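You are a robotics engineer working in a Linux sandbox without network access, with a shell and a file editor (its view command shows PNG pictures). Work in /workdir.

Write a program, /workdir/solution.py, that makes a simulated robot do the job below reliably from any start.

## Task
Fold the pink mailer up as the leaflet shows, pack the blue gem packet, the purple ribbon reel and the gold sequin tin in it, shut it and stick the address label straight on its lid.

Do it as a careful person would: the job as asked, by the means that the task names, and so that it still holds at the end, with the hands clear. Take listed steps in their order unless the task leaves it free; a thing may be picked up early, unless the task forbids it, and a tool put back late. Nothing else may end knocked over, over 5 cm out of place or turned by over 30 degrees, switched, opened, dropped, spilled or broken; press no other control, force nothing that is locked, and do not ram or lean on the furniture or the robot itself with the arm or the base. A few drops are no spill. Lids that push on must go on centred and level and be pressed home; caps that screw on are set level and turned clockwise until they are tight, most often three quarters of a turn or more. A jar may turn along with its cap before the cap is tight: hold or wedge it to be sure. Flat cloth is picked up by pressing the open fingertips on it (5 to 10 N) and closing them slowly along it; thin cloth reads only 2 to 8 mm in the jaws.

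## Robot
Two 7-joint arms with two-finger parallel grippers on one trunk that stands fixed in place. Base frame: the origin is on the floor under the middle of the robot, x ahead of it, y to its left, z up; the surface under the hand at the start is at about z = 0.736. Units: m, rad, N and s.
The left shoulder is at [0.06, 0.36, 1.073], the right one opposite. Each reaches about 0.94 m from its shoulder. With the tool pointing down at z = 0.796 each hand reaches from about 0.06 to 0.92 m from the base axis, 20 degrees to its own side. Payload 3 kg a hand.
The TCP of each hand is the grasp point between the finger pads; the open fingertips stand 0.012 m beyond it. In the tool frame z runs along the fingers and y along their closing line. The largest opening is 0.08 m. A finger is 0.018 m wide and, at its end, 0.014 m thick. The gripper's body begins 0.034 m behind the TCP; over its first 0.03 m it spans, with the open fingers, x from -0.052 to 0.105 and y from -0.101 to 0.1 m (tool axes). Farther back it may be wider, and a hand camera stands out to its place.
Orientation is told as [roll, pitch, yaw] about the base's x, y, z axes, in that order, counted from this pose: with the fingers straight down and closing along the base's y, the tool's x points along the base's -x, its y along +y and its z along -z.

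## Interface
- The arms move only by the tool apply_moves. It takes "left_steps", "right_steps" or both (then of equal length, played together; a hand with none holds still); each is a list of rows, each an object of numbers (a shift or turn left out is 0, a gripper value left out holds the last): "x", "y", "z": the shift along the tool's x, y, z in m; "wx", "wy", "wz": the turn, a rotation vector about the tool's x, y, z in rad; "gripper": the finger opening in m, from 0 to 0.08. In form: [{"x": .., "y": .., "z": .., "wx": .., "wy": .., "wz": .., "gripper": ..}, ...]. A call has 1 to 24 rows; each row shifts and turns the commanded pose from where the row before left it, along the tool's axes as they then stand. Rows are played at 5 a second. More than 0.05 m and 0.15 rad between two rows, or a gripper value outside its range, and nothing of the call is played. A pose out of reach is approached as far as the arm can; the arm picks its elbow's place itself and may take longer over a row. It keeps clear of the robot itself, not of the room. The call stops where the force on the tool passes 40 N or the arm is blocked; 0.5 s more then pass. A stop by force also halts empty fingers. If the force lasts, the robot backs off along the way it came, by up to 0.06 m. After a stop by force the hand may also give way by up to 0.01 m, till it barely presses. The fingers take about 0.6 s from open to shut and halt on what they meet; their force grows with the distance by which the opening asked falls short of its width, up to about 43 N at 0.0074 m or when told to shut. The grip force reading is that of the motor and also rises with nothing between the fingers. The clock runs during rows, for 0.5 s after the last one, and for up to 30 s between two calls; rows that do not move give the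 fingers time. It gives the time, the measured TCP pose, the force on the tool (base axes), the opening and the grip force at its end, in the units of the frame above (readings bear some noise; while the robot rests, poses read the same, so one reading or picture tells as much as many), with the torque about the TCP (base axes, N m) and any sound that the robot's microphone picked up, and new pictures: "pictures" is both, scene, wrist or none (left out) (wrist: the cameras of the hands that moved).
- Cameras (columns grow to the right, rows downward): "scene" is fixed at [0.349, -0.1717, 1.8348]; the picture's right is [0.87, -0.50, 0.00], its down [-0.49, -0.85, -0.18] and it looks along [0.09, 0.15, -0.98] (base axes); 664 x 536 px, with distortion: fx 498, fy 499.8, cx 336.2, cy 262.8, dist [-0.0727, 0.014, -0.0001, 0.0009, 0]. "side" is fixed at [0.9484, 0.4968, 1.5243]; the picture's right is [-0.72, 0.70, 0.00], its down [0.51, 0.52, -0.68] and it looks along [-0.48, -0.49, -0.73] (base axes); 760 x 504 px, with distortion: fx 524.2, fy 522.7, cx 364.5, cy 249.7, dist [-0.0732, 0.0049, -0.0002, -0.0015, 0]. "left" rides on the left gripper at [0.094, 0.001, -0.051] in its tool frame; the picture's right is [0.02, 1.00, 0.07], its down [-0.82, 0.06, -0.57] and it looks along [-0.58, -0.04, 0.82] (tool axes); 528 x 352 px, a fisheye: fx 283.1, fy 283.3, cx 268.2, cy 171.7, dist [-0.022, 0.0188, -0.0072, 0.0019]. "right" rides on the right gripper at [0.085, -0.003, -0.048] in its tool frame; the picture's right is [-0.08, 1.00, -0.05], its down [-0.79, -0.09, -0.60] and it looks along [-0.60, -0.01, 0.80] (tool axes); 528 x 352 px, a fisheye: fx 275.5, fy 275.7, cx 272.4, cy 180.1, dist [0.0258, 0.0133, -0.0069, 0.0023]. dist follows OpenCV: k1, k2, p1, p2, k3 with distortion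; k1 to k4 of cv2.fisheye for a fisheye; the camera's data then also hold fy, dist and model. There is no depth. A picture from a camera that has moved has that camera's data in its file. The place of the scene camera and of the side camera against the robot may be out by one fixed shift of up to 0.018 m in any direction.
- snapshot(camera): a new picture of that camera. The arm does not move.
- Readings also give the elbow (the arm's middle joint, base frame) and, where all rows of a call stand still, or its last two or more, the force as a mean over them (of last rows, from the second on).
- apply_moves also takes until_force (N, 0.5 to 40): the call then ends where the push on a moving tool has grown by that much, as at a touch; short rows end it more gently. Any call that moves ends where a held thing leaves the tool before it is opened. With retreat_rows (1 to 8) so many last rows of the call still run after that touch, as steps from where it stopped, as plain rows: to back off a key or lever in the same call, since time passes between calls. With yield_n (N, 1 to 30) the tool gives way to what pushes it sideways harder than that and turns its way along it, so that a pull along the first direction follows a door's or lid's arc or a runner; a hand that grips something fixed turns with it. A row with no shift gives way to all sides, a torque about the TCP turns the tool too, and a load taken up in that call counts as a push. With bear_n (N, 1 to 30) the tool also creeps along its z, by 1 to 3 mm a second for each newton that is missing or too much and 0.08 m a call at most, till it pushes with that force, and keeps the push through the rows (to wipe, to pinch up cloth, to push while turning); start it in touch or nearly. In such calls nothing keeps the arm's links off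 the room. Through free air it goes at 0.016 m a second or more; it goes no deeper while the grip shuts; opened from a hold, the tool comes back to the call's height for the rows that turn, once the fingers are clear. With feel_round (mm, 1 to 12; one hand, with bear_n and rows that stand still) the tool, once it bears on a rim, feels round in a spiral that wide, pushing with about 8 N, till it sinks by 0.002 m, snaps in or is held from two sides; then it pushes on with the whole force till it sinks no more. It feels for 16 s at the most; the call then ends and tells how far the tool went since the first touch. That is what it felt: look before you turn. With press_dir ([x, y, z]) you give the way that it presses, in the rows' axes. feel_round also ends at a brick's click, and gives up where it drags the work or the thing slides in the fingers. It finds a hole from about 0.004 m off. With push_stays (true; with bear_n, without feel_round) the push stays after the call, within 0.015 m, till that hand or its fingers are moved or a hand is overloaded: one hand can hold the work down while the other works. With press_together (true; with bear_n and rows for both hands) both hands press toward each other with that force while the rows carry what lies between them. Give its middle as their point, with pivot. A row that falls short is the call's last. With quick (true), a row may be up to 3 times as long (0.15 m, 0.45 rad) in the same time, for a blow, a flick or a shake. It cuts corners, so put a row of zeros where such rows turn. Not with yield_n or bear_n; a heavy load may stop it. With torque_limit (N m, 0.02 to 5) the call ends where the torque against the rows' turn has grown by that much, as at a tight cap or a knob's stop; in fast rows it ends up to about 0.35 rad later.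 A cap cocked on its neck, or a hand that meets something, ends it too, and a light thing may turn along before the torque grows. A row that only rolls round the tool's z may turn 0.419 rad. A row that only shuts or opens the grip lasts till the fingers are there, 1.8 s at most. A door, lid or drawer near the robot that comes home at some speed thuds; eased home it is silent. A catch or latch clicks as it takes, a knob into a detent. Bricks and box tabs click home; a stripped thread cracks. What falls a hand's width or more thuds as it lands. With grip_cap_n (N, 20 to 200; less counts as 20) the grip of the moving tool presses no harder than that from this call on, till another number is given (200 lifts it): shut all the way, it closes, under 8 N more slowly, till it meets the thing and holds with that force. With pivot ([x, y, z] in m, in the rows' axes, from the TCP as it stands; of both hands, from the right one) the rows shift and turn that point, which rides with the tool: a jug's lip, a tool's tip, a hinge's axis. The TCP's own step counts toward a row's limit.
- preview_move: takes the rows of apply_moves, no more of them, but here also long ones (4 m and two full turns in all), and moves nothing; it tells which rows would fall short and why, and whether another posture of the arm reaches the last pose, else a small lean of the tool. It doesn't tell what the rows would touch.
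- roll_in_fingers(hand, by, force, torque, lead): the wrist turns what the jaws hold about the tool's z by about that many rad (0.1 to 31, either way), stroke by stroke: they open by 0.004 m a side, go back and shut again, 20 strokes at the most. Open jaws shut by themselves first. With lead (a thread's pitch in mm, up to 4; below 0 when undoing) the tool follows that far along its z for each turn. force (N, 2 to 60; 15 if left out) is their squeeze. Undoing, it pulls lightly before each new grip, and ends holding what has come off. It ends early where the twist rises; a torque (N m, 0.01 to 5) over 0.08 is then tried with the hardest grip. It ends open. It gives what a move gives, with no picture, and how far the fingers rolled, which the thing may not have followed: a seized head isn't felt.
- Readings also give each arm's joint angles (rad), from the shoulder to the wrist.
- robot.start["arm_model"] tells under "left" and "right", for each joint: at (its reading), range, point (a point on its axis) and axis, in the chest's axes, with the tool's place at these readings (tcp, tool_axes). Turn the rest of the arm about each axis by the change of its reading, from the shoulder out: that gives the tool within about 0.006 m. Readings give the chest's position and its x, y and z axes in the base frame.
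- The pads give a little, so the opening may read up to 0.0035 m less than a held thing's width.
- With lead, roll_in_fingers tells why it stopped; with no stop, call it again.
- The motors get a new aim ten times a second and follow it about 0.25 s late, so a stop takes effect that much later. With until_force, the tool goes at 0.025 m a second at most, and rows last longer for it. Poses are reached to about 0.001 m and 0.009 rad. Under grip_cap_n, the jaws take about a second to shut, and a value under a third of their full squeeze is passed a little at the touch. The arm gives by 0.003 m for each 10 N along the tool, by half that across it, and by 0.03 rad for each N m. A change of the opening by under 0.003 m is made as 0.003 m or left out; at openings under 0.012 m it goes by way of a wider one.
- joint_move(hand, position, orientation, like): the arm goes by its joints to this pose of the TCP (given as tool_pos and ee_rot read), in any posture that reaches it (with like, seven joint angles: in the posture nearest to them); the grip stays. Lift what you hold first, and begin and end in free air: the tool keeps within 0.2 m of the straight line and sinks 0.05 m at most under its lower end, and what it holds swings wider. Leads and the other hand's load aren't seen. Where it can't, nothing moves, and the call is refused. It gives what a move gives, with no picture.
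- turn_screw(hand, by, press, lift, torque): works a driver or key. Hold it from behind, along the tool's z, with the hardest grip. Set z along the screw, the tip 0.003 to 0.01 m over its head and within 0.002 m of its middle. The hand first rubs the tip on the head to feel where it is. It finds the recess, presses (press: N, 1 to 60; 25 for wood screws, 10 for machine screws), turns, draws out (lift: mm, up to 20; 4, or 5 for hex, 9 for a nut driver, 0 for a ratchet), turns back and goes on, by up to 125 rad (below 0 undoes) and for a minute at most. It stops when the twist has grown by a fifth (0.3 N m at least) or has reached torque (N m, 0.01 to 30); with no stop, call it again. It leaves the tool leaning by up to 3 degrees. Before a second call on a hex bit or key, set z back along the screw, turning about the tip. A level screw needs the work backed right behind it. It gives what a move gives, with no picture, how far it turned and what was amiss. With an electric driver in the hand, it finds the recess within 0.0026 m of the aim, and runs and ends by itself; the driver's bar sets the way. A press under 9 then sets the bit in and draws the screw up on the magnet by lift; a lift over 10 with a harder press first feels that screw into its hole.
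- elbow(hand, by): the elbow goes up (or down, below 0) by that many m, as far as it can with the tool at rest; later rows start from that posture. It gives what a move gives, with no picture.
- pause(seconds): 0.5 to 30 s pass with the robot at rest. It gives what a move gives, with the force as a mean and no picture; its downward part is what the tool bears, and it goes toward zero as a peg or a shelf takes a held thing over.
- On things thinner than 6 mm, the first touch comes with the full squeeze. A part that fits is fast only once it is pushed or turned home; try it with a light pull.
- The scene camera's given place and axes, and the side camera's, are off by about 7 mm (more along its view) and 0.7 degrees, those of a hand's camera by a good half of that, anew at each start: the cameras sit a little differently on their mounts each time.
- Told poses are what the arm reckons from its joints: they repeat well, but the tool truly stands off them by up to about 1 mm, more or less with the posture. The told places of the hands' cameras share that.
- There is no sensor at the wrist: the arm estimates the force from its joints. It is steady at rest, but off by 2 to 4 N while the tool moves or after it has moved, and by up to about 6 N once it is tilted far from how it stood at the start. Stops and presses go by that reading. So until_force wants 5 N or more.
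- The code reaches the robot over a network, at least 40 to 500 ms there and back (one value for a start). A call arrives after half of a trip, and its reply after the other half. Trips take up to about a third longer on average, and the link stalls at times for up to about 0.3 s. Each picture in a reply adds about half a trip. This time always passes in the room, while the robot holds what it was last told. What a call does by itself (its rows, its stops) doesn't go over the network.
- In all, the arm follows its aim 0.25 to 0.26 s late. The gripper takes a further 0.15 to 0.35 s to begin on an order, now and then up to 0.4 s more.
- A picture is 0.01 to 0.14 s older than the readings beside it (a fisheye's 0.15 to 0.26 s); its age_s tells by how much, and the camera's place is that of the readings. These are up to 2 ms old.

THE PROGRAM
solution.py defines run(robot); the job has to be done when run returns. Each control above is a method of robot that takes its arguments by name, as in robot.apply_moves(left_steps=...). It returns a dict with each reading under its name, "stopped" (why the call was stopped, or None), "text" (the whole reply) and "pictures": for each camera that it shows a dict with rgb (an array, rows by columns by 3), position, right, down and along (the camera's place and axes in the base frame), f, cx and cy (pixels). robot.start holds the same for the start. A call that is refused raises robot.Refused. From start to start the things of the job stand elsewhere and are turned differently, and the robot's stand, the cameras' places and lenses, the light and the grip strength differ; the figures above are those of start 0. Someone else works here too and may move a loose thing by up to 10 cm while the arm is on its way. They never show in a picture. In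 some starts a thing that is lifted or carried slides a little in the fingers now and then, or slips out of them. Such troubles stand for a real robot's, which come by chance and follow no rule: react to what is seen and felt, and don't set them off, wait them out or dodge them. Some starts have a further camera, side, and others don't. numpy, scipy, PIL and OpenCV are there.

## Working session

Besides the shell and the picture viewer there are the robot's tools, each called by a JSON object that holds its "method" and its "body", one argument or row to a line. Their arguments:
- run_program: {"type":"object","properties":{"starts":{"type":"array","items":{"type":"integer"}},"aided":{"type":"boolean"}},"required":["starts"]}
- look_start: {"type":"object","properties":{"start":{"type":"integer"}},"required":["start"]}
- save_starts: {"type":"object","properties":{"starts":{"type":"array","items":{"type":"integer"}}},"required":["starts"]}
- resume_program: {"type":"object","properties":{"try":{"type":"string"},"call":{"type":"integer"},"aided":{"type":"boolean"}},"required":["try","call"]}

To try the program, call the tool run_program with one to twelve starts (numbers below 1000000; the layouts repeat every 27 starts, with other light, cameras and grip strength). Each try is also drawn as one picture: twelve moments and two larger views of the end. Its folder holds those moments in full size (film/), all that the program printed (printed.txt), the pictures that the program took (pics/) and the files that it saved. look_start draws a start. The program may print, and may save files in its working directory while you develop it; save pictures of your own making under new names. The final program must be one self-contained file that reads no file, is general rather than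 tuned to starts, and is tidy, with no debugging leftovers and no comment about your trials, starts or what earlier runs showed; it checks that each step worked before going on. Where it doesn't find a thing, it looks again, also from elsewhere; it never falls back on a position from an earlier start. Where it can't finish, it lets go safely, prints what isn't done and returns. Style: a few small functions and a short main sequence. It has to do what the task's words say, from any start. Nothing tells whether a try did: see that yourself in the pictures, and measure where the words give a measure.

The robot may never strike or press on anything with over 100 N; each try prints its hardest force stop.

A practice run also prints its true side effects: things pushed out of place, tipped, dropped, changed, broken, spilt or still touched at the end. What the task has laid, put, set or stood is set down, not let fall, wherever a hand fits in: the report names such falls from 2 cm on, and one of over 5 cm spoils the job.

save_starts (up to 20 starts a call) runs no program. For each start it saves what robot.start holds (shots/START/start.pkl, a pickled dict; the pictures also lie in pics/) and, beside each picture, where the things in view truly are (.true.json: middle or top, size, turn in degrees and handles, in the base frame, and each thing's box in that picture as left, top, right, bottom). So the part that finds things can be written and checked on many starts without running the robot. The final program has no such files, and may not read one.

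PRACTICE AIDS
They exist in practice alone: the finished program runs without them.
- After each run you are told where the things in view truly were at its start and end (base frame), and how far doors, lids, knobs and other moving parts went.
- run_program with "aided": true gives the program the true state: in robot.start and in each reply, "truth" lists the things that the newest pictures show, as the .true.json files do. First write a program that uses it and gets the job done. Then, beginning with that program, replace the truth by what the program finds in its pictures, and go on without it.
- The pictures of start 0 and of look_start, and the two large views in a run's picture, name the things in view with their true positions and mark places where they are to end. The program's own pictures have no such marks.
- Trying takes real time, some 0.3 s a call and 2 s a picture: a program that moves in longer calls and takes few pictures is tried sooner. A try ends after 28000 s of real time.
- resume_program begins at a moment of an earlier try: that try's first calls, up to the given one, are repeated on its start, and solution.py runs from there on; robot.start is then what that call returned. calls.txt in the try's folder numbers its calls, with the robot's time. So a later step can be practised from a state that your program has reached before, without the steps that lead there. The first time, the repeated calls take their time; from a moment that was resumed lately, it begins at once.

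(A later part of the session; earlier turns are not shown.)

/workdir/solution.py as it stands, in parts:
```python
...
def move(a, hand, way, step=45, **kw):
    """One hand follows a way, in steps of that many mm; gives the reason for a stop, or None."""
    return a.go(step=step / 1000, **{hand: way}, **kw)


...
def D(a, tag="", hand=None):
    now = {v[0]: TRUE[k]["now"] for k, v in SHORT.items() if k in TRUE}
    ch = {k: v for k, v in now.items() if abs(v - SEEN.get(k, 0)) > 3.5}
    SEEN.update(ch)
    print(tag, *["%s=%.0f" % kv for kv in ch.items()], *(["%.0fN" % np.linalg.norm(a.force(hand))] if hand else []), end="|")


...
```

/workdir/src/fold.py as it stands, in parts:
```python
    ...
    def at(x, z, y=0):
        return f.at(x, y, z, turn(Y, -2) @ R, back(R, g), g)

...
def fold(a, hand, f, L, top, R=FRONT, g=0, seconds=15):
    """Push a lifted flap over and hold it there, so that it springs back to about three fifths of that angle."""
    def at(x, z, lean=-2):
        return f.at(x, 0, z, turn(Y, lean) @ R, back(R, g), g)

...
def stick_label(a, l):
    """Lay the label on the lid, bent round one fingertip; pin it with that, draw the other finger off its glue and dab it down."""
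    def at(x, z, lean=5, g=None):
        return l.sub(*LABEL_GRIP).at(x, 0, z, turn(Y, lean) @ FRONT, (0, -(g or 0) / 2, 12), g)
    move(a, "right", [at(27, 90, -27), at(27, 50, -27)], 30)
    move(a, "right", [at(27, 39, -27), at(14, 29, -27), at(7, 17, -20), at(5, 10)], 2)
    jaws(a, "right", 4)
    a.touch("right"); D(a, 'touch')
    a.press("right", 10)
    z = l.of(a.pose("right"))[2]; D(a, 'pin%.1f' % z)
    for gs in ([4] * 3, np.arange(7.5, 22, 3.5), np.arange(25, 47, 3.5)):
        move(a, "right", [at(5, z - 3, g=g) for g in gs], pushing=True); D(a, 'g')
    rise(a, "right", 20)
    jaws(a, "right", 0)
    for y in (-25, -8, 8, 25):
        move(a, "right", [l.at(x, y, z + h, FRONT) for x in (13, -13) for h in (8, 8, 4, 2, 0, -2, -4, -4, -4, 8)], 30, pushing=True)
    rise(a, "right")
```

{"method": "resume_program", "body": {
  "try": "094_start578",
  "call": 541,
  "aided": true
}}

```text
start 578: the program ran to its end; ended at 1313 s after 30 calls; force stops 0; side effects: none; picture: runs/098_start578/film.png
truly, at the start (base frame, m): pink mailer middle [0.454, -0.038, 0.743], turned -133.0 degrees; blue gem packet middle [0.533, 0.221, 0.75], turned 127.0 degrees; pink mailer inside top [0.457, -0.041, 0.744], turned -133.0 degrees; purple ribbon reel middle [0.364, -0.334, 0.75], turned 108.0 degrees; gold sequin tin middle [0.418, 0.139, 0.75], turned 69.0 degrees; address label middle [0.5, -0.435, 0.817], turned -95.0 degrees; pink mailer left front ear middle [0.469, 0.096, 0.743], turned to -0.0 degrees (shut 90.0, open 0.0); pink mailer left outer wall middle [0.536, 0.049, 0.743], turned to -0.0 degrees (shut 90.0, open 0.0); pink mailer left wall top middle [0.559, 0.074, 0.743], turned to -0.0 degrees (shut 90.0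, open 0.0); pink mailer front wall middle [0.395, 0.018, 0.743], turned to 0.0 degrees (shut 90.0, open 0.0); pink mailer left inner wall middle [0.581, 0.098, 0.743], turned to -0.0 degrees (shut 90.0, open 0.0); pink mailer left back ear middle [0.587, -0.014, 0.743], turned to 0.0 degrees (shut 90.0, open 0.0); pink mailer back wall middle [0.515, -0.094, 0.743], turned to -0.0 degrees (shut 90.0, open 0.0); label feeder middle [0.548, -0.439, 0.779], turned -95.0 degrees; pink mailer right lid wing middle [0.506, -0.221, 0.743], turned to 0.0 degrees (shut 90.0, open 0.0); pink mailer right back ear middle [0.44, -0.172, 0.743], turned to 0.0 degrees (shut 90.0, open 0.0)
truly, at the end (base frame, m): pink mailer inside top [0.429, 0.04, 0.744], turned -94.0 degrees; address label middle [0.423, 0.017, 0.803], turned -94.0 degrees; pink mailer lid middle [0.425, 0.04, 0.802], turned to 91.5 degrees (shut 90.0, open 0.0); pink mailer right wall top middle [0.418, -0.045, 0.804], turned to 88.6 degrees (shut 90.0, open 0.0); pink mailer back wall middle [0.476, 0.037, 0.774], turned to 91.1 degrees (shut 90.0, open 0.0); pink mailer left wall top middle [0.431, 0.125, 0.804], turned to 88.8 degrees (shut 90.0, open 0.0); pink mailer right lid wing middle [0.42, -0.036, 0.779], turned to 91.9 degrees (shut 90.0, open 0.0); pink mailer tuck flap middle [0.376, 0.044, 0.772], turned to 88.1 degrees (shut 90.0, open 0.0); pink mailer right inner wall middle [0.419, -0.041, 0.774], turned to 90.8 degrees (shut 90.0, open 0.0); pink mailer front wall middle [0.373, 0.044, 0.773], turned to 89.3 degrees (shut 90.0, open 0.0); pink mailer left lid wing middle [0.432, 0.115, 0.779], turned to 95.2 degrees (shut 90.0, open 0.0); pink mailer right outer wall middle [0.418,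 -0.048, 0.774], turned to 89.5 degrees (shut 90.0, open 0.0); pink mailer left inner wall middle [0.431, 0.122, 0.774], turned to 90.5 degrees (shut 90.0, open 0.0); pink mailer right front ear middle [0.389, -0.042, 0.772], turned to 89.4 degrees (shut 90.0, open 0.0); pink mailer left outer wall middle [0.432, 0.129, 0.774], turned to 89.5 degrees (shut 90.0, open 0.0); pink mailer left front ear middle [0.402, 0.128, 0.772], turned to 89.4 degrees (shut 90.0, open 0.0)
truly, parts that move: pink mailer left front ear turns from 90 (shut) to 0 (open) degrees: -0 at the start, -0 to 89.4 on the way, 89.4 at the end; pink mailer left outer wall turns from 90 (shut) to 0 (open) degrees: -0 at the start, -0 to 89.5 on the way, 89.5 at the end; pink mailer left wall top turns from 90 (shut) to 0 (open) degrees: -0 at the start, -0 to 88.9 on the way, 88.8 at the end; pink mailer front wall turns from 90 (shut) to 0 (open) degrees: 0 at the start, 0 to 90.1 on the way, 89.3 at the end; pink mailer left inner wall turns from 90 (shut) to 0 (open) degrees: -0 at the start, -0 to 90.5 on the way, 90.5 at the end; pink mailer left back ear turns from 90 (shut) to 0 (open) degrees: 0 at the start, 0 to 0 on the way, 0 at the end; pink mailer back wall turns from 90 (shut) to 0 (open) degrees: -0 at the start, -0 to 91.2 on the way, 91.1 at the end; pink mailer right lid wing turns from 90 (shut) to 0 (open) degrees: 0 at the start, 0 to 92.1 on the way, 91.9 at the end
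touch L(22 1 70) t2 y0 B(-3 1 y0) tip [ 13.9 -25.2  65.9] w4.2 [ 1. -1.  1.]
pin-0.3 L(22 1 70) t3 y0 B(-2 1 y0) tip [ 12.8 -24.4  62.1] w4.0 [-1.  0.  7.]
g L(22 1 70) t3 y0 B(-2 1 y0) tip [ 13.1 -24.1  61.5] w4.4 [ 3. -1. 17.]
g L(23 1 62) t3 y0 B(-1 1 y-1) tip [ 14.6 -23.6  61.4] w22.0 [ 8. -1. 14.]
g L(22 1 62) t3 y0 B(-1 1 y0) tip [ 13.8 -23.4  61.6] w46.2 [ 6.  0. 14.]
end L(21 2 62) t3 y0 B(-2 2 y0) tip [  7.1  24.3 130.5] w0.0 [ 1.  1. -1.]
['stops so far: 1, the hardest at 40 N']
```

```bash
cd /workdir && python3 - <<'EOF'
p='src/fold.py'; s=open(p).read()
s=s.replace('''    for gs in ([4] * 3, np.arange(7.5, 22, 3.5), np.arange(25, 47, 3.5)):
        move(a, "right", [at(5, z - 3, g=g) for g in gs], pushing=True); D(a, 'g')
''','''    for gs in (np.arange(4, 22, 3.5), np.arange(25, 47, 3.5)):
        move(a, "right", [at(5, z - 2, g=g) for g in gs], pushing=True); D(a, 'g')
''')
open(p,'w').write(s)
EOF
./mk final && diff solution.py /tmp/solution_093.py; cp -r src /tmp/src099; python3 -c "print([n%27 for n in (609,695,724,842,875,914,968,974,1012,1043,1067,1098)])"
```

```text
1295d1294
<     a.press("right", 10)
1297,1298c1296,1297
<     for gs in (np.arange(4, 22, 3.5), np.arange(25, 47, 3.5)):
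<         move(a, "right", [at(5, z - 2, g=g) for g in gs], pushing=True)
---
>     for gs in ([4] * 3, range(7, 23, 3), range(25, 47, 3)):
>         move(a, "right", [at(7, z - 3, g=g) for g in gs], pushing=True)
1302c1301
<         move(a, "right", [l.at(x, y, z + h, FRONT) for x in (13, -13) for h in (8, 8, 4, 2, 0, -2, -4, -4, -4, 8)], 30, pushing=True)
---
>         move(a, "right", [l.at(x, y, z + h, FRONT) for x in (13, -13) for h in (6, 6, 2, 0, -2, -4, -5, -5, -5, 6)], 30, pushing=True)
[15, 20, 22, 5, 11, 23, 23, 2, 13, 17, 14, 18]
```

{"method": "run_program", "body": {
  "starts": [609,695,724,842,875,914,968,974,1012,1043,1067,1098]
}}

```text
start 609: the program ran to its end; ended at 1264 s after 557 calls; force stops 0; side effects: none; picture: runs/099_start609/film.png
truly, at the start (base frame, m): pink mailer middle [0.526, -0.018, 0.74], turned -92.0 degrees; blue gem packet middle [0.582, 0.26, 0.748], turned -102.0 degrees; pink mailer inside top [0.53, -0.018, 0.742], turned -92.0 degrees; purple ribbon reel middle [0.324, 0.202, 0.747], turned 98.0 degrees; gold sequin tin middle [0.605, -0.264, 0.746], turned -97.0 degrees; address label middle [0.654, -0.376, 0.814], turned -94.0 degrees; pink mailer left inner wall middle [0.532, 0.167, 0.74], turned to -0.0 degrees (shut 90.0, open 0.0); pink mailer left wall top middle [0.531, 0.134, 0.74], turned to -0.0 degrees (shut 90.0, open 0.0); pink mailer left back ear middle [0.61, 0.087, 0.74], turned to 0.0 degrees (shut 90.0, open 0.0); pink mailer left outer wall middle [0.53, 0.101, 0.74], turned to -0.0 degrees (shut 90.0, open 0.0); label feeder middle [0.702, -0.379, 0.776], turned -94.0 degrees; pink mailer left lid wing middle [0.692, 0.076, 0.74], turned to 0.0 degrees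 (shut 90.0, open 0.0); pink mailer right inner wall middle [0.521, -0.204, 0.74], turned to -0.0 degrees (shut 90.0, open 0.0); pink mailer right wall top middle [0.522, -0.171, 0.74], turned to -0.0 degrees (shut 90.0, open 0.0); pink mailer left front ear middle [0.449, 0.092, 0.74], turned to -0.0 degrees (shut 90.0, open 0.0); pink mailer right outer wall middle [0.523, -0.137, 0.74], turned to -0.0 degrees (shut 90.0, open 0.0)
truly, at the end (base frame, m): pink mailer middle [0.513, 0.044, 0.74], turned -94.0 degrees; blue gem packet middle [0.512, 0.013, 0.751], turned 176.0 degrees; pink mailer inside top [0.517, 0.044, 0.742], turned -94.0 degrees; purple ribbon reel middle [0.514, 0.072, 0.75], turned 94.0 degrees; gold sequin tin middle [0.511, 0.016, 0.767], turned -71.0 degrees; address label middle [0.514, 0.024, 0.801], turned -95.0 degrees; label feeder middle [0.702, -0.379, 0.776], turned -94.0 degrees; pink mailer right wall top middle [0.507, -0.041, 0.802], turned to 88.1 degrees (shut 90.0, open 0.0); pink mailer left wall top middle [0.519, 0.129, 0.801], turned to 90.2 degrees (shut 90.0, open 0.0); pink mailer right outer wall middle [0.507, -0.044, 0.771], turned to 89.5 degrees (shut 90.0, open 0.0); pink mailer right back ear middle [0.535, -0.043, 0.769], turned to 89.5 degrees (shut 90.0, open 0.0); pink mailer right lid wing middle [0.509, -0.032, 0.777], turned to 91.9 degrees (shut 90.0, open 0.0); pink mailer right inner wall middle [0.507, -0.037, 0.772], turned to 91.2 degrees (shut 90.0, open 0.0); pink mailer left outer wall middle [0.519, 0.132, 0.771], turned to 89.5 degrees (shut 90.0, open 0.0); pink mailer right front ear middle [0.478, -0.039, 0.77], turned to 89.4 degrees (shut 90.0, open 0.0); pink mailer left front ear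 middle [0.49, 0.131, 0.77], turned to 89.4 degrees (shut 90.0, open 0.0)
truly, parts that move: pink mailer left inner wall turns from 90 (shut) to 0 (open) degrees: -0 at the start, -0 to 141.1 on the way, 89.1 at the end; pink mailer left wall top turns from 90 (shut) to 0 (open) degrees: -0 at the start, -2.3 to 91.8 on the way, 90.2 at the end; pink mailer left back ear turns from 90 (shut) to 0 (open) degrees: 0 at the start, 0 to 150.6 on the way, 89.5 at the end; pink mailer left outer wall turns from 90 (shut) to 0 (open) degrees: -0 at the start, -0 to 90.5 on the way, 89.5 at the end; pink mailer left lid wing turns from 90 (shut) to 0 (open) degrees: 0 at the start, 0 to 155.4 on the way, 91.5 at the end; pink mailer right inner wall turns from 90 (shut) to 0 (open) degrees: -0 at the start, -0 to 140 on the way, 91.2 at the end; pink mailer right wall top turns from 90 (shut) to 0 (open) degrees: -0 at the start, -2.2 to 89.8 on the way, 88.1 at the end; pink mailer left front ear turns from 90 (shut) to 0 (open) degrees: -0 at the start, -60.1 to 150.8 on the way, 89.4 at the end

start 695: the program ran to its end; ended at 1206 s after 577 calls; force stops 2, the hardest at 40 N; side effects: none; picture: runs/099_start695/film.png
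truly, at the start (base frame, m): pink mailer middle [0.438, -0.034, 0.741], turned -84.0 degrees; blue gem packet middle [0.603, 0.204, 0.747], turned 30.0 degrees; pink mailer inside top [0.442, -0.033, 0.742], turned -84.0 degrees; purple ribbon reel middle [0.398, 0.264, 0.747], turned 171.0 degrees; gold sequin tin middle [0.451, -0.362, 0.747], turned 91.0 degrees; address label middle [0.584, -0.308, 0.814], turned -120.0 degrees; label feeder middle [0.626, -0.332, 0.777], turned -120.0 degrees; pink mailer right lid wing middle [0.61, -0.115, 0.741], turned to 0.0 degrees (shut 90.0, open 0.0); pink mailer right inner wall middle [0.458, -0.218, 0.741], turned to -0.0 degrees (shut 90.0, open 0.0); pink mailer right back ear middle [0.53, -0.132, 0.741], turned to 0.0 degrees (shut 90.0, open 0.0); pink mailer left lid wing middle [0.589, 0.082, 0.741], turned to 0.0 degrees (shut 90.0, open 0.0); pink mailer right wall top middle [0.454, -0.186, 0.741], turned to -0.0 degrees (shut 90.0, open 0.0); pink mailer left back ear middle [0.507, 0.082, 0.741], turned to 0.0 degrees (shut 90.0, open 0.0); mailer leaflet middle [0.843, 0.126, 0.872], turned -79.0 degrees; pink mailer right outer wall middle [0.451, -0.152, 0.741], turned to -0.0 degrees (shut 90.0, open 0.0); pink mailer left inner wall middle [0.418, 0.151, 0.741], turned to -0.0 degrees (shut 90.0, open 0.0)
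truly, at the end (base frame, m): pink mailer middle [0.455, 0.095, 0.741], turned -90.0 degrees; blue gem packet middle [0.456, 0.068, 0.75], turned 0.0 degrees; pink mailer inside top [0.459, 0.095, 0.742], turned -90.0 degrees; purple ribbon reel middle [0.451, 0.124, 0.75], turned -164.0 degrees; gold sequin tin middle [0.45, 0.069, 0.765], turned 90.0 degrees; address label middle [0.454, 0.076, 0.801], turned -92.0 degrees; label feeder middle [0.626, -0.332, 0.777], turned -120.0 degrees; pink mailer left wall top middle [0.455, 0.181, 0.802], turned to 89.0 degrees (shut 90.0, open 0.0); pink mailer left back ear middle [0.484, 0.18, 0.769], turned to 89.5 degrees (shut 90.0, open 0.0); pink mailer left outer wall middle [0.455, 0.184, 0.771], turned to 89.5 degrees (shut 90.0, open 0.0); pink mailer left lid wing middle [0.457, 0.171, 0.777], turned to 92.8 degrees (shut 90.0, open 0.0); pink mailer left inner wall middle [0.455, 0.177, 0.772], turned to 90.4 degrees (shut 90.0, open 0.0); pink mailer left front ear middle [0.426, 0.181, 0.77], turned to 89.4 degrees (shut 90.0, open 0.0); pink mailer lid middle [0.456, 0.095, 0.799], turned to 91.5 degrees (shut 90.0, open 0.0); pink mailer right wall top middle [0.455, 0.01, 0.802], turned to 88.2 degrees (shut 90.0, open 0.0); pink mailer back wall middle [0.506, 0.095, 0.771], turned to 91.1 degrees (shut 90.0, open 0.0)
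truly, parts that move: pink mailer right lid wing turns from 90 (shut) to 0 (open) degrees: 0 at the start, -1.4 to 156.5 on the way, 91.7 at the end; pink mailer right inner wall turns from 90 (shut) to 0 (open) degrees: -0 at the start, -0 to 139.9 on the way, 91.1 at the end; pink mailer right back ear turns from 90 (shut) to 0 (open) degrees: 0 at the start, -0.1 to 147.2 on the way, 89.5 at the end; pink mailer left lid wing turns from 90 (shut) to 0 (open) degrees: 0 at the start, 0 to 157.3 on the way, 92.8 at the end; pink mailer right wall top turns from 90 (shut) to 0 (open) degrees: -0 at the start, -2.3 to 89.5 on the way, 88.2 at the end; pink mailer left back ear turns from 90 (shut) to 0 (open) degrees: 0 at the start, 0 to 149.1 on the way, 89.5 at the end; pink mailer right outer wall turns from 90 (shut) to 0 (open) degrees: -0 at the start, -0 to 90.5 on the way, 89.5 at the end; pink mailer left inner wall turns from 90 (shut) to 0 (open) degrees: -0 at the start, -0 to 140.8 on the way, 90.4 at the end

start 724: the program ran to its end; ended at 1261 s after 619 calls; force stops 3, the hardest at 41 N; side effects: none; picture: runs/099_start724/film.png
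truly, at the start (base frame, m): pink mailer middle [0.549, -0.122, 0.75], turned 93.0 degrees; blue gem packet middle [0.385, -0.317, 0.757], turned -76.0 degrees; pink mailer inside top [0.545, -0.122, 0.752], turned 93.0 degrees; purple ribbon reel middle [0.508, 0.287, 0.756], turned 122.0 degrees; gold sequin tin middle [0.424, 0.106, 0.757], turned 107.0 degrees; address label middle [0.59, -0.413, 0.824], turned -70.0 degrees; pink mailer left back ear middle [0.475, -0.234, 0.75], turned to 0.0 degrees (shut 90.0, open 0.0); pink mailer right inner wall middle [0.538, 0.063, 0.75], turned to -0.0 degrees (shut 90.0, open 0.0); pink mailer left lid wing middle [0.393, -0.231, 0.75], turned to 0.0 degrees (shut 90.0, open 0.0); pink mailer right wall top middle [0.54, 0.03, 0.75], turned to -0.0 degrees (shut 90.0, open 0.0); pink mailer left wall top middle [0.558, -0.275, 0.75], turned to -0.0 degrees (shut 90.0, open 0.0); pink mailer left inner wall middle [0.56, -0.308, 0.75], turned to -0.0 degrees (shut 90.0, open 0.0); pink mailer left outer wall middle [0.556, -0.241, 0.75], turned to -0.0 degrees (shut 90.0, open 0.0); pink mailer right outer wall middle [0.542, -0.003, 0.75], turned to -0.0 degrees (shut 90.0, open 0.0); pink mailer right front ear middle [0.623, -0.01, 0.75], turned to -0.0 degrees (shut 90.0, open 0.0); pink mailer back wall middle [0.467, -0.127, 0.75], turned to -0.0 degrees (shut 90.0, open 0.0)
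truly, at the end (base frame, m): pink mailer middle [0.5, 0.055, 0.75], turned -94.0 degrees; blue gem packet middle [0.499, 0.023, 0.76], turned -2.0 degrees; pink mailer inside top [0.504, 0.054, 0.752], turned -94.0 degrees; purple ribbon reel middle [0.5, 0.082, 0.759], turned 130.0 degrees; gold sequin tin middle [0.496, 0.026, 0.776], turned 138.0 degrees; address label middle [0.498, 0.037, 0.811], turned -95.0 degrees; label feeder middle [0.635, -0.397, 0.786], turned -70.0 degrees; pink mailer left wall top middle [0.505, 0.14, 0.811], turned to 89.8 degrees (shut 90.0, open 0.0); pink mailer right wall top middle [0.495, -0.03, 0.811], turned to 89.5 degrees (shut 90.0, open 0.0); pink mailer left outer wall middle [0.506, 0.143, 0.781], turned to 89.5 degrees (shut 90.0, open 0.0); pink mailer left inner wall middle [0.505, 0.136, 0.781], turned to 89.5 degrees (shut 90.0, open 0.0); pink mailer left front ear middle [0.476, 0.141, 0.779], turned to 89.4 degrees (shut 90.0, open 0.0); pink mailer left lid wing middle [0.506, 0.13, 0.787], turned to 93.1 degrees (shut 90.0, open 0.0); pink mailer left back ear middle [0.534, 0.138, 0.779], turned to 89.5 degrees (shut 90.0, open 0.0); pink mailer right outer wall middle [0.494, -0.034, 0.781], turned to 89.5 degrees (shut 90.0, open 0.0); pink mailer right back ear middle [0.523, -0.032, 0.779], turned to 89.5 degrees (shut 90.0, open 0.0)
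truly, parts that move: pink mailer left back ear turns from 90 (shut) to 0 (open) degrees: 0 at the start, 0 to 149.4 on the way, 89.5 at the end; pink mailer right inner wall turns from 90 (shut) to 0 (open) degrees: -0 at the start, -0 to 140.1 on the way, 89.8 at the end; pink mailer left lid wing turns from 90 (shut) to 0 (open) degrees: 0 at the start, 0 to 158.6 on the way, 93.1 at the end; pink mailer right wall top turns from 90 (shut) to 0 (open) degrees: -0 at the start, -2.3 to 91.1 on the way, 89.5 at the end; pink mailer left wall top turns from 90 (shut) to 0 (open) degrees: -0 at the start, -2.3 to 91.3 on the way, 89.8 at the end; pink mailer left inner wall turns from 90 (shut) to 0 (open) degrees: -0 at the start, -0 to 140.9 on the way, 89.5 at the end; pink mailer left outer wall turns from 90 (shut) to 0 (open) degrees: -0 at the start, -0.5 to 90.5 on the way, 89.5 at the end; pink mailer right outer wall turns from 90 (shut) to 0 (open) degrees: -0 at the start, -0.6 to 90.5 on the way, 89.5 at the end

start 842: the program ran to its end; ended at 1374 s after 563 calls; force stops 1, the hardest at 40 N; side effects: none; picture: runs/099_start842/film.png
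truly, at the start (base frame, m): pink mailer middle [0.513, -0.018, 0.75], turned -72.0 degrees; blue gem packet middle [0.488, 0.286, 0.757], turned -156.0 degrees; pink mailer inside top [0.516, -0.016, 0.752], turned -72.0 degrees; purple ribbon reel middle [0.604, 0.199, 0.757], turned 106.0 degrees; gold sequin tin middle [0.747, -0.201, 0.757], turned -126.0 degrees; address label middle [0.558, -0.419, 0.824], turned -54.0 degrees; pink mailer left inner wall middle [0.454, 0.159, 0.75], turned to -0.0 degrees (shut 90.0, open 0.0); pink mailer left wall top middle [0.464, 0.127, 0.75], turned to -0.0 degrees (shut 90.0, open 0.0); pink mailer left outer wall middle [0.475, 0.095, 0.75], turned to -0.0 degrees (shut 90.0, open 0.0); pink mailer left back ear middle [0.555, 0.11, 0.75], turned to 0.0 degrees (shut 90.0, open 0.0); pink mailer left front ear middle [0.402, 0.059, 0.75], turned to -0.0 degrees (shut 90.0, open 0.0); pink mailer left lid wing middle [0.635, 0.128, 0.75], turned to 0.0 degrees (shut 90.0, open 0.0); pink mailer right inner wall middle [0.572, -0.194, 0.75], turned to -0.0 degrees (shut 90.0, open 0.0); pink mailer right wall top middle [0.561, -0.163, 0.75], turned to -0.0 degrees (shut 90.0, open 0.0); pink mailer right front ear middle [0.47, -0.145, 0.75], turned to -0.0 degrees (shut 90.0, open 0.0); pink mailer back wall middle [0.591, 0.008, 0.75], turned to -0.0 degrees (shut 90.0, open 0.0)
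truly, at the end (base frame, m): pink mailer middle [0.538, 0.061, 0.75], turned -91.0 degrees; blue gem packet middle [0.54, 0.033, 0.76], turned 178.0 degrees; pink mailer inside top [0.542, 0.061, 0.752], turned -91.0 degrees; purple ribbon reel middle [0.537, 0.089, 0.76], turned 117.0 degrees; gold sequin tin middle [0.535, 0.035, 0.776], turned -127.0 degrees; address label middle [0.54, 0.042, 0.811], turned -90.0 degrees; label feeder middle [0.596, -0.391, 0.786], turned -54.0 degrees; pink mailer left wall top middle [0.54, 0.146, 0.811], turned to 89.0 degrees (shut 90.0, open 0.0); pink mailer right wall top middle [0.536, -0.024, 0.811], turned to 88.9 degrees (shut 90.0, open 0.0); pink mailer left outer wall middle [0.54, 0.149, 0.781], turned to 89.5 degrees (shut 90.0, open 0.0); pink mailer left front ear middle [0.511, 0.147, 0.779], turned to 89.4 degrees (shut 90.0, open 0.0); pink mailer left inner wall middle [0.54, 0.142, 0.782], turned to 90.3 degrees (shut 90.0, open 0.0); pink mailer left lid wing middle [0.542, 0.136, 0.787], turned to 94.7 degrees (shut 90.0, open 0.0); pink mailer left back ear middle [0.569, 0.145, 0.779], turned to 89.5 degrees (shut 90.0, open 0.0); pink mailer right outer wall middle [0.536, -0.028, 0.781], turned to 89.5 degrees (shut 90.0, open 0.0); pink mailer right front ear middle [0.507, -0.023, 0.779], turned to 89.4 degrees (shut 90.0, open 0.0)
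truly, parts that move: pink mailer left inner wall turns from 90 (shut) to 0 (open) degrees: -0 at the start, -0 to 141.2 on the way, 90.3 at the end; pink mailer left wall top turns from 90 (shut) to 0 (open) degrees: -0 at the start, -2.3 to 90.5 on the way, 89 at the end; pink mailer left outer wall turns from 90 (shut) to 0 (open) degrees: -0 at the start, -0 to 90.5 on the way, 89.5 at the end; pink mailer left back ear turns from 90 (shut) to 0 (open) degrees: 0 at the start, 0 to 150.8 on the way, 89.5 at the end; pink mailer left front ear turns from 90 (shut) to 0 (open) degrees: -0 at the start, -52.4 to 154.4 on the way, 89.4 at the end; pink mailer left lid wing turns from 90 (shut) to 0 (open) degrees: 0 at the start, 0 to 159.2 on the way, 94.7 at the end; pink mailer right inner wall turns from 90 (shut) to 0 (open) degrees: -0 at the start, -0 to 139.1 on the way, 90.5 at the end; pink mailer right wall top turns from 90 (shut) to 0 (open) degrees: -0 at the start, -2.2 to 90 on the way, 88.9 at the end

start 875: the program ran to its end; ended at 1265 s after 572 calls; force stops 0; side effects: none; picture: runs/099_start875/film.png
truly, at the start (base frame, m): pink mailer middle [0.454, -0.038, 0.743], turned -133.0 degrees; blue gem packet middle [0.533, 0.221, 0.75], turned 127.0 degrees; pink mailer inside top [0.457, -0.041, 0.744], turned -133.0 degrees; purple ribbon reel middle [0.364, -0.334, 0.75], turned 108.0 degrees; gold sequin tin middle [0.418, 0.139, 0.75], turned 69.0 degrees; address label middle [0.5, -0.435, 0.817], turned -95.0 degrees; pink mailer left front ear middle [0.469, 0.096, 0.743], turned to -0.0 degrees (shut 90.0, open 0.0); pink mailer left outer wall middle [0.536, 0.049, 0.743], turned to -0.0 degrees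 (shut 90.0, open 0.0); pink mailer left wall top middle [0.559, 0.074, 0.743], turned to -0.0 degrees (shut 90.0, open 0.0); pink mailer front wall middle [0.395, 0.018, 0.743], turned to 0.0 degrees (shut 90.0, open 0.0); pink mailer left inner wall middle [0.581, 0.098, 0.743], turned to -0.0 degrees (shut 90.0, open 0.0); pink mailer left back ear middle [0.587, -0.014, 0.743], turned to 0.0 degrees (shut 90.0, open 0.0); pink mailer back wall middle [0.515, -0.094, 0.743], turned to -0.0 degrees (shut 90.0, open 0.0); pink mailer right front ear middle [0.322, -0.062, 0.743], turned to -0.0 degrees (shut 90.0, open 0.0); label feeder middle [0.548, -0.439, 0.779], turned -95.0 degrees; pink mailer left lid wing middle [0.641, -0.076, 0.743], turned to 0.0 degrees (shut 90.0, open 0.0)
truly, at the end (base frame, m): pink mailer middle [0.429, 0.032, 0.743], turned -95.0 degrees; blue gem packet middle [0.429, 0.002, 0.753], turned 176.0 degrees; pink mailer inside top [0.433, 0.032, 0.744], turned -95.0 degrees; purple ribbon reel middle [0.432, 0.058, 0.753], turned 103.0 degrees; gold sequin tin middle [0.423, 0.007, 0.77], turned 95.0 degrees; address label middle [0.43, 0.013, 0.803], turned -93.0 degrees; label feeder middle [0.548, -0.439, 0.779], turned -95.0 degrees; pink mailer right wall top middle [0.422, -0.053, 0.804], turned to 89.5 degrees (shut 90.0, open 0.0); pink mailer right back ear middle [0.45, -0.055, 0.772], turned to 89.5 degrees (shut 90.0, open 0.0); pink mailer right outer wall middle [0.422, -0.056, 0.774], turned to 89.5 degrees (shut 90.0, open 0.0); pink mailer left wall top middle [0.437, 0.117, 0.804], turned to 89.3 degrees (shut 90.0, open 0.0); pink mailer right lid wing middle [0.424, -0.044, 0.779], turned to 93.0 degrees (shut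 90.0, open 0.0); pink mailer right inner wall middle [0.423, -0.049, 0.774], turned to 89.9 degrees (shut 90.0, open 0.0); pink mailer right front ear middle [0.393, -0.05, 0.772], turned to 89.4 degrees (shut 90.0, open 0.0); pink mailer left outer wall middle [0.437, 0.12, 0.774], turned to 89.5 degrees (shut 90.0, open 0.0); pink mailer left back ear middle [0.465, 0.114, 0.772], turned to 89.5 degrees (shut 90.0, open 0.0)
truly, parts that move: pink mailer left front ear turns from 90 (shut) to 0 (open) degrees: -0 at the start, -57 to 149.5 on the way, 89.4 at the end; pink mailer left outer wall turns from 90 (shut) to 0 (open) degrees: -0 at the start, -0 to 90.5 on the way, 89.5 at the end; pink mailer left wall top turns from 90 (shut) to 0 (open) degrees: -0 at the start, -2.3 to 90.7 on the way, 89.3 at the end; pink mailer front wall turns from 90 (shut) to 0 (open) degrees: 0 at the start, 0 to 154.4 on the way, 89.3 at the end; pink mailer left inner wall turns from 90 (shut) to 0 (open) degrees: -0 at the start, -0 to 141.2 on the way, 90.1 at the end; pink mailer left back ear turns from 90 (shut) to 0 (open) degrees: 0 at the start, 0 to 148.6 on the way, 89.5 at the end; pink mailer back wall turns from 90 (shut) to 0 (open) degrees: -0 at the start, -0 to 91.2 on the way, 91.1 at the end; pink mailer right front ear turns from 90 (shut) to 0 (open) degrees: -0 at the start, -57 to 149.2 on the way, 89.4 at the end

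start 914: the program ran to its end; ended at 1400 s after 607 calls; force stops 2, the hardest at 40 N; side effects: none; picture: runs/099_start914/film.png
truly, at the start (base frame, m): pink mailer middle [0.573, 0.062, 0.749], turned -37.0 degrees; blue gem packet middle [0.681, 0.338, 0.755], turned -20.0 degrees; pink mailer inside top [0.575, 0.065, 0.75], turned -37.0 degrees; purple ribbon reel middle [0.501, -0.261, 0.755], turned 35.0 degrees; gold sequin tin middle [0.543, 0.379, 0.755], turned 124.0 degrees; address label middle [0.724, -0.194, 0.823], turned -112.0 degrees; pink mailer left back ear middle [0.535, 0.191, 0.749], turned to 0.0 degrees (shut 90.0, open 0.0); pink mailer left inner wall middle [0.424, 0.174, 0.749], turned to -0.0 degrees (shut 90.0, open 0.0); pink mailer left wall top middle [0.451, 0.154, 0.749], turned to -0.0 degrees (shut 90.0, open 0.0); pink mailer left lid wing middle [0.591, 0.252, 0.749], turned to 0.0 degrees (shut 90.0, open 0.0); pink mailer left outer wall middle [0.478, 0.134, 0.749], turned to -0.0 degrees (shut 90.0, open 0.0); pink mailer back wall middle [0.622, 0.128, 0.749], turned to -0.0 degrees (shut 90.0, open 0.0); pink mailer lid middle [0.671, 0.192, 0.749], turned to -0.0 degrees (shut 90.0, open 0.0); pink mailer left front ear middle [0.439, 0.062, 0.749], turned to -0.0 degrees (shut 90.0, open 0.0); pink mailer tuck flap middle [0.717, 0.253, 0.749], turned to -0.0 degrees (shut 90.0, open 0.0); pink mailer right front ear middle [0.611, -0.067, 0.749], turned to -0.0 degrees (shut 90.0, open 0.0)
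truly, at the end (base frame, m): pink mailer middle [0.576, 0.1, 0.749], turned -88.0 degrees; blue gem packet middle [0.581, 0.071, 0.758], turned 1.0 degrees; pink mailer inside top [0.58, 0.1, 0.75], turned -88.0 degrees; purple ribbon reel middle [0.574, 0.127, 0.758], turned 35.0 degrees; gold sequin tin middle [0.574, 0.073, 0.773], turned 130.0 degrees; address label middle [0.577, 0.077, 0.809], turned -91.0 degrees; pink mailer left wall top middle [0.574, 0.185, 0.81], turned to 90.7 degrees (shut 90.0, open 0.0); pink mailer left outer wall middle [0.574, 0.188, 0.78], turned to 89.5 degrees (shut 90.0, open 0.0); pink mailer left front ear middle [0.545, 0.184, 0.778], turned to 89.4 degrees (shut 90.0, open 0.0); pink mailer left lid wing middle [0.576, 0.175, 0.785], turned to 94.5 degrees (shut 90.0, open 0.0); pink mailer left inner wall middle [0.574, 0.181, 0.78], turned to 88.6 degrees (shut 90.0, open 0.0); pink mailer left back ear middle [0.602, 0.186, 0.777], turned to 89.5 degrees (shut 90.0, open 0.0); label feeder middle [0.768, -0.212, 0.785], turned -112.0 degrees; pink mailer lid middle [0.577, 0.1, 0.807], turned to 91.5 degrees (shut 90.0, open 0.0); pink mailer right wall top middle [0.579, 0.014, 0.81], turned to 88.5 degrees (shut 90.0, open 0.0); pink mailer front wall middle [0.525, 0.098, 0.779], turned to 89.3 degrees (shut 90.0, open 0.0)
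truly, parts that move: pink mailer left back ear turns from 90 (shut) to 0 (open) degrees: 0 at the start, -0.1 to 149.7 on the way, 89.5 at the end; pink mailer left inner wall turns from 90 (shut) to 0 (open) degrees: -0 at the start, -0 to 141 on the way, 88.6 at the end; pink mailer left wall top turns from 90 (shut) to 0 (open) degrees: -0 at the start, -2.3 to 92.2 on the way, 90.7 at the end; pink mailer left lid wing turns from 90 (shut) to 0 (open) degrees: 0 at the start, 0 to 159.2 on the way, 94.5 at the end; pink mailer left outer wall turns from 90 (shut) to 0 (open) degrees: -0 at the start, -0.1 to 90.5 on the way, 89.5 at the end; pink mailer back wall turns from 90 (shut) to 0 (open) degrees: -0 at the start, -0 to 91.2 on the way, 91.1 at the end; pink mailer lid turns from 90 (shut) to 0 (open) degrees: -0 at the start, -16.8 to 91.5 on the way, 91.5 at the end; pink mailer left front ear turns from 90 (shut) to 0 (open) degrees: -0 at the start, -54.7 to 150.4 on the way, 89.4 at the end

start 968: the program ran to its end; ended at 1202 s after 583 calls; force stops 2, the hardest at 40 N; side effects: none; picture: runs/099_start968/film.png
truly, at the start (base frame, m): pink mailer middle [0.573, 0.062, 0.749], turned -37.0 degrees; blue gem packet middle [0.681, 0.338, 0.755], turned -20.0 degrees; pink mailer inside top [0.575, 0.065, 0.75], turned -37.0 degrees; purple ribbon reel middle [0.501, -0.261, 0.755], turned 35.0 degrees; gold sequin tin middle [0.543, 0.379, 0.755], turned 124.0 degrees; address label middle [0.724, -0.194, 0.823], turned -112.0 degrees; label feeder middle [0.768, -0.212, 0.785], turned -112.0 degrees; pink mailer left lid wing middle [0.591, 0.252, 0.749], turned to 0.0 degrees (shut 90.0, open 0.0);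 pink mailer tuck flap middle [0.717, 0.253, 0.749], turned to -0.0 degrees (shut 90.0, open 0.0); pink mailer lid middle [0.671, 0.192, 0.749], turned to -0.0 degrees (shut 90.0, open 0.0); pink mailer left back ear middle [0.535, 0.191, 0.749], turned to 0.0 degrees (shut 90.0, open 0.0); pink mailer back wall middle [0.622, 0.128, 0.749], turned to -0.0 degrees (shut 90.0, open 0.0); pink mailer right front ear middle [0.611, -0.067, 0.749], turned to -0.0 degrees (shut 90.0, open 0.0); pink mailer left outer wall middle [0.478, 0.134, 0.749], turned to -0.0 degrees (shut 90.0, open 0.0); pink mailer left wall top middle [0.451, 0.154, 0.749], turned to -0.0 degrees (shut 90.0, open 0.0); pink mailer left inner wall middle [0.424, 0.174, 0.749], turned to -0.0 degrees (shut 90.0, open 0.0)
truly, at the end (base frame, m): pink mailer middle [0.57, 0.097, 0.749], turned -91.0 degrees; blue gem packet middle [0.573, 0.063, 0.758], turned 0.0 degrees; pink mailer inside top [0.574, 0.097, 0.75], turned -91.0 degrees; purple ribbon reel middle [0.568, 0.123, 0.758], turned 34.0 degrees; gold sequin tin middle [0.566, 0.071, 0.773], turned 132.0 degrees; address label middle [0.572, 0.079, 0.809], turned -90.0 degrees; pink mailer left wall top middle [0.571, 0.182, 0.81], turned to 91.3 degrees (shut 90.0, open 0.0); pink mailer left front ear middle [0.542, 0.183, 0.778], turned to 89.4 degrees (shut 90.0, open 0.0); pink mailer left outer wall middle [0.572, 0.186, 0.78], turned to 89.5 degrees (shut 90.0, open 0.0); pink mailer left lid wing middle [0.573, 0.173, 0.785], turned to 93.7 degrees (shut 90.0, open 0.0); pink mailer left inner wall middle [0.571, 0.179, 0.78], turned to 88.0 degrees (shut 90.0, open 0.0); pink mailer left back ear middle [0.6, 0.182, 0.777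], turned to 89.5 degrees (shut 90.0, open 0.0); label feeder middle [0.768, -0.212, 0.785], turned -112.0 degrees; pink mailer lid middle [0.571, 0.097, 0.808], turned to 91.5 degrees (shut 90.0, open 0.0); pink mailer right wall top middle [0.569, 0.012, 0.81], turned to 88.2 degrees (shut 90.0, open 0.0); pink mailer front wall middle [0.518, 0.098, 0.779], turned to 89.3 degrees (shut 90.0, open 0.0)
truly, parts that move: pink mailer left lid wing turns from 90 (shut) to 0 (open) degrees: 0 at the start, 0 to 161.4 on the way, 93.7 at the end; pink mailer tuck flap turns from 90 (shut) to 0 (open) degrees: -0 at the start, -0 to 116.9 on the way, 88.1 at the end; pink mailer lid turns from 90 (shut) to 0 (open) degrees: -0 at the start, -18.4 to 91.5 on the way, 91.5 at the end; pink mailer left back ear turns from 90 (shut) to 0 (open) degrees: 0 at the start, 0 to 150.2 on the way, 89.5 at the end; pink mailer back wall turns from 90 (shut) to 0 (open) degrees: -0 at the start, -0 to 91.2 on the way, 91.1 at the end; pink mailer right front ear turns from 90 (shut) to 0 (open) degrees: -0 at the start, -50.3 to 152.8 on the way, 89.4 at the end; pink mailer left outer wall turns from 90 (shut) to 0 (open) degrees: -0 at the start, -0 to 90.5 on the way, 89.5 at the end; pink mailer left wall top turns from 90 (shut) to 0 (open) degrees: -0 at the start, -2.3 to 93.1 on the way, 91.3 at the end

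start 974: the program ran to its end; ended at 1310 s after 605 calls; force stops 2, the hardest at 40 N; side effects: none; picture: runs/099_start974/film.png
truly, at the start (base frame, m): pink mailer middle [0.506, -0.231, 0.746], turned 161.0 degrees; blue gem packet middle [0.562, 0.224, 0.752], turned 79.0 degrees; pink mailer inside top [0.505, -0.235, 0.747], turned 161.0 degrees; purple ribbon reel middle [0.425, -0.556, 0.752], turned 132.0 degrees; gold sequin tin middle [0.519, 0.124, 0.753], turned 39.0 degrees; address label middle [0.528, -0.514, 0.819], turned -91.0 degrees; pink mailer lid middle [0.454, -0.385, 0.746], turned to -0.0 degrees (shut 90.0, open 0.0); pink mailer tuck flap middle [0.429, -0.458, 0.746], turned to -0.0 degrees (shut 90.0, open 0.0); pink mailer back wall middle [0.48, -0.309, 0.746], turned to -0.0 degrees (shut 90.0, open 0.0); pink mailer right lid wing middle [0.36, -0.353, 0.746], turned to 0.0 degrees (shut 90.0, open 0.0); pink mailer left lid wing middle [0.548, -0.417, 0.746], turned to 0.0 degrees (shut 90.0, open 0.0); label feeder middle [0.576, -0.515, 0.782], turned -91.0 degrees; pink mailer right back ear middle [0.378, -0.273, 0.746], turned to 0.0 degrees (shut 90.0, open 0.0); pink mailer left back ear middle [0.582, -0.342, 0.746], turned to 0.0 degrees (shut 90.0, open 0.0); pink mailer right outer wall middle [0.393, -0.193, 0.746], turned to -0.0 degrees (shut 90.0, open 0.0); pink mailer left outer wall middle [0.619, -0.269, 0.746], turned to -0.0 degrees (shut 90.0, open 0.0)
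truly, at the end (base frame, m): pink mailer middle [0.516, 0.056, 0.746], turned -94.0 degrees; blue gem packet middle [0.519, 0.024, 0.755], turned 176.0 degrees; pink mailer inside top [0.52, 0.055, 0.747], turned -94.0 degrees; purple ribbon reel middle [0.515, 0.082, 0.755], turned 128.0 degrees; gold sequin tin middle [0.513, 0.033, 0.771], turned 60.0 degrees; address label middle [0.515, 0.036, 0.806], turned -95.0 degrees; pink mailer left wall top middle [0.523, 0.141, 0.807], turned to 89.7 degrees (shut 90.0, open 0.0); pink mailer right wall top middle [0.51, -0.029, 0.807], turned to 88.5 degrees (shut 90.0, open 0.0); label feeder middle [0.576, -0.515, 0.782], turned -91.0 degrees; pink mailer left outer wall middle [0.523, 0.144, 0.776], turned to 89.5 degrees (shut 90.0, open 0.0); pink mailer left front ear middle [0.494, 0.143, 0.775], turned to 89.4 degrees (shut 90.0, open 0.0); pink mailer left inner wall middle [0.522, 0.137, 0.777], turned to 89.6 degrees (shut 90.0, open 0.0); pink mailer left lid wing middle [0.523, 0.131, 0.782], turned to 93.0 degrees (shut 90.0, open 0.0); pink mailer left back ear middle [0.551, 0.139, 0.774], turned to 89.5 degrees (shut 90.0, open 0.0); pink mailer right outer wall middle [0.51, -0.033, 0.776], turned to 89.5 degrees (shut 90.0, open 0.0); pink mailer right back ear middle [0.538, -0.031, 0.774], turned to 89.5 degrees (shut 90.0, open 0.0)
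truly, parts that move: pink mailer lid turns from 90 (shut) to 0 (open) degrees: -0 at the start, -17.3 to 91.5 on the way, 91.5 at the end; pink mailer tuck flap turns from 90 (shut) to 0 (open) degrees: -0 at the start, -0 to 113.5 on the way, 88.1 at the end; pink mailer back wall turns from 90 (shut) to 0 (open) degrees: -0 at the start, -0 to 91.2 on the way, 91.1 at the end; pink mailer right lid wing turns from 90 (shut) to 0 (open) degrees: 0 at the start, -1.1 to 153.9 on the way, 91.5 at the end; pink mailer left lid wing turns from 90 (shut) to 0 (open) degrees: 0 at the start, 0 to 157.3 on the way, 93 at the end; pink mailer right back ear turns from 90 (shut) to 0 (open) degrees: 0 at the start, -0.1 to 150.7 on the way, 89.5 at the end; pink mailer left back ear turns from 90 (shut) to 0 (open) degrees: 0 at the start, 0 to 149.8 on the way, 89.5 at the end; pink mailer right outer wall turns from 90 (shut) to 0 (open) degrees: -0 at the start, -0 to 90.6 on the way, 89.5 at the end

start 1012: the program ran to its end; ended at 1374 s after 568 calls; force stops 0; side effects: none; picture: runs/099_start1012/film.png
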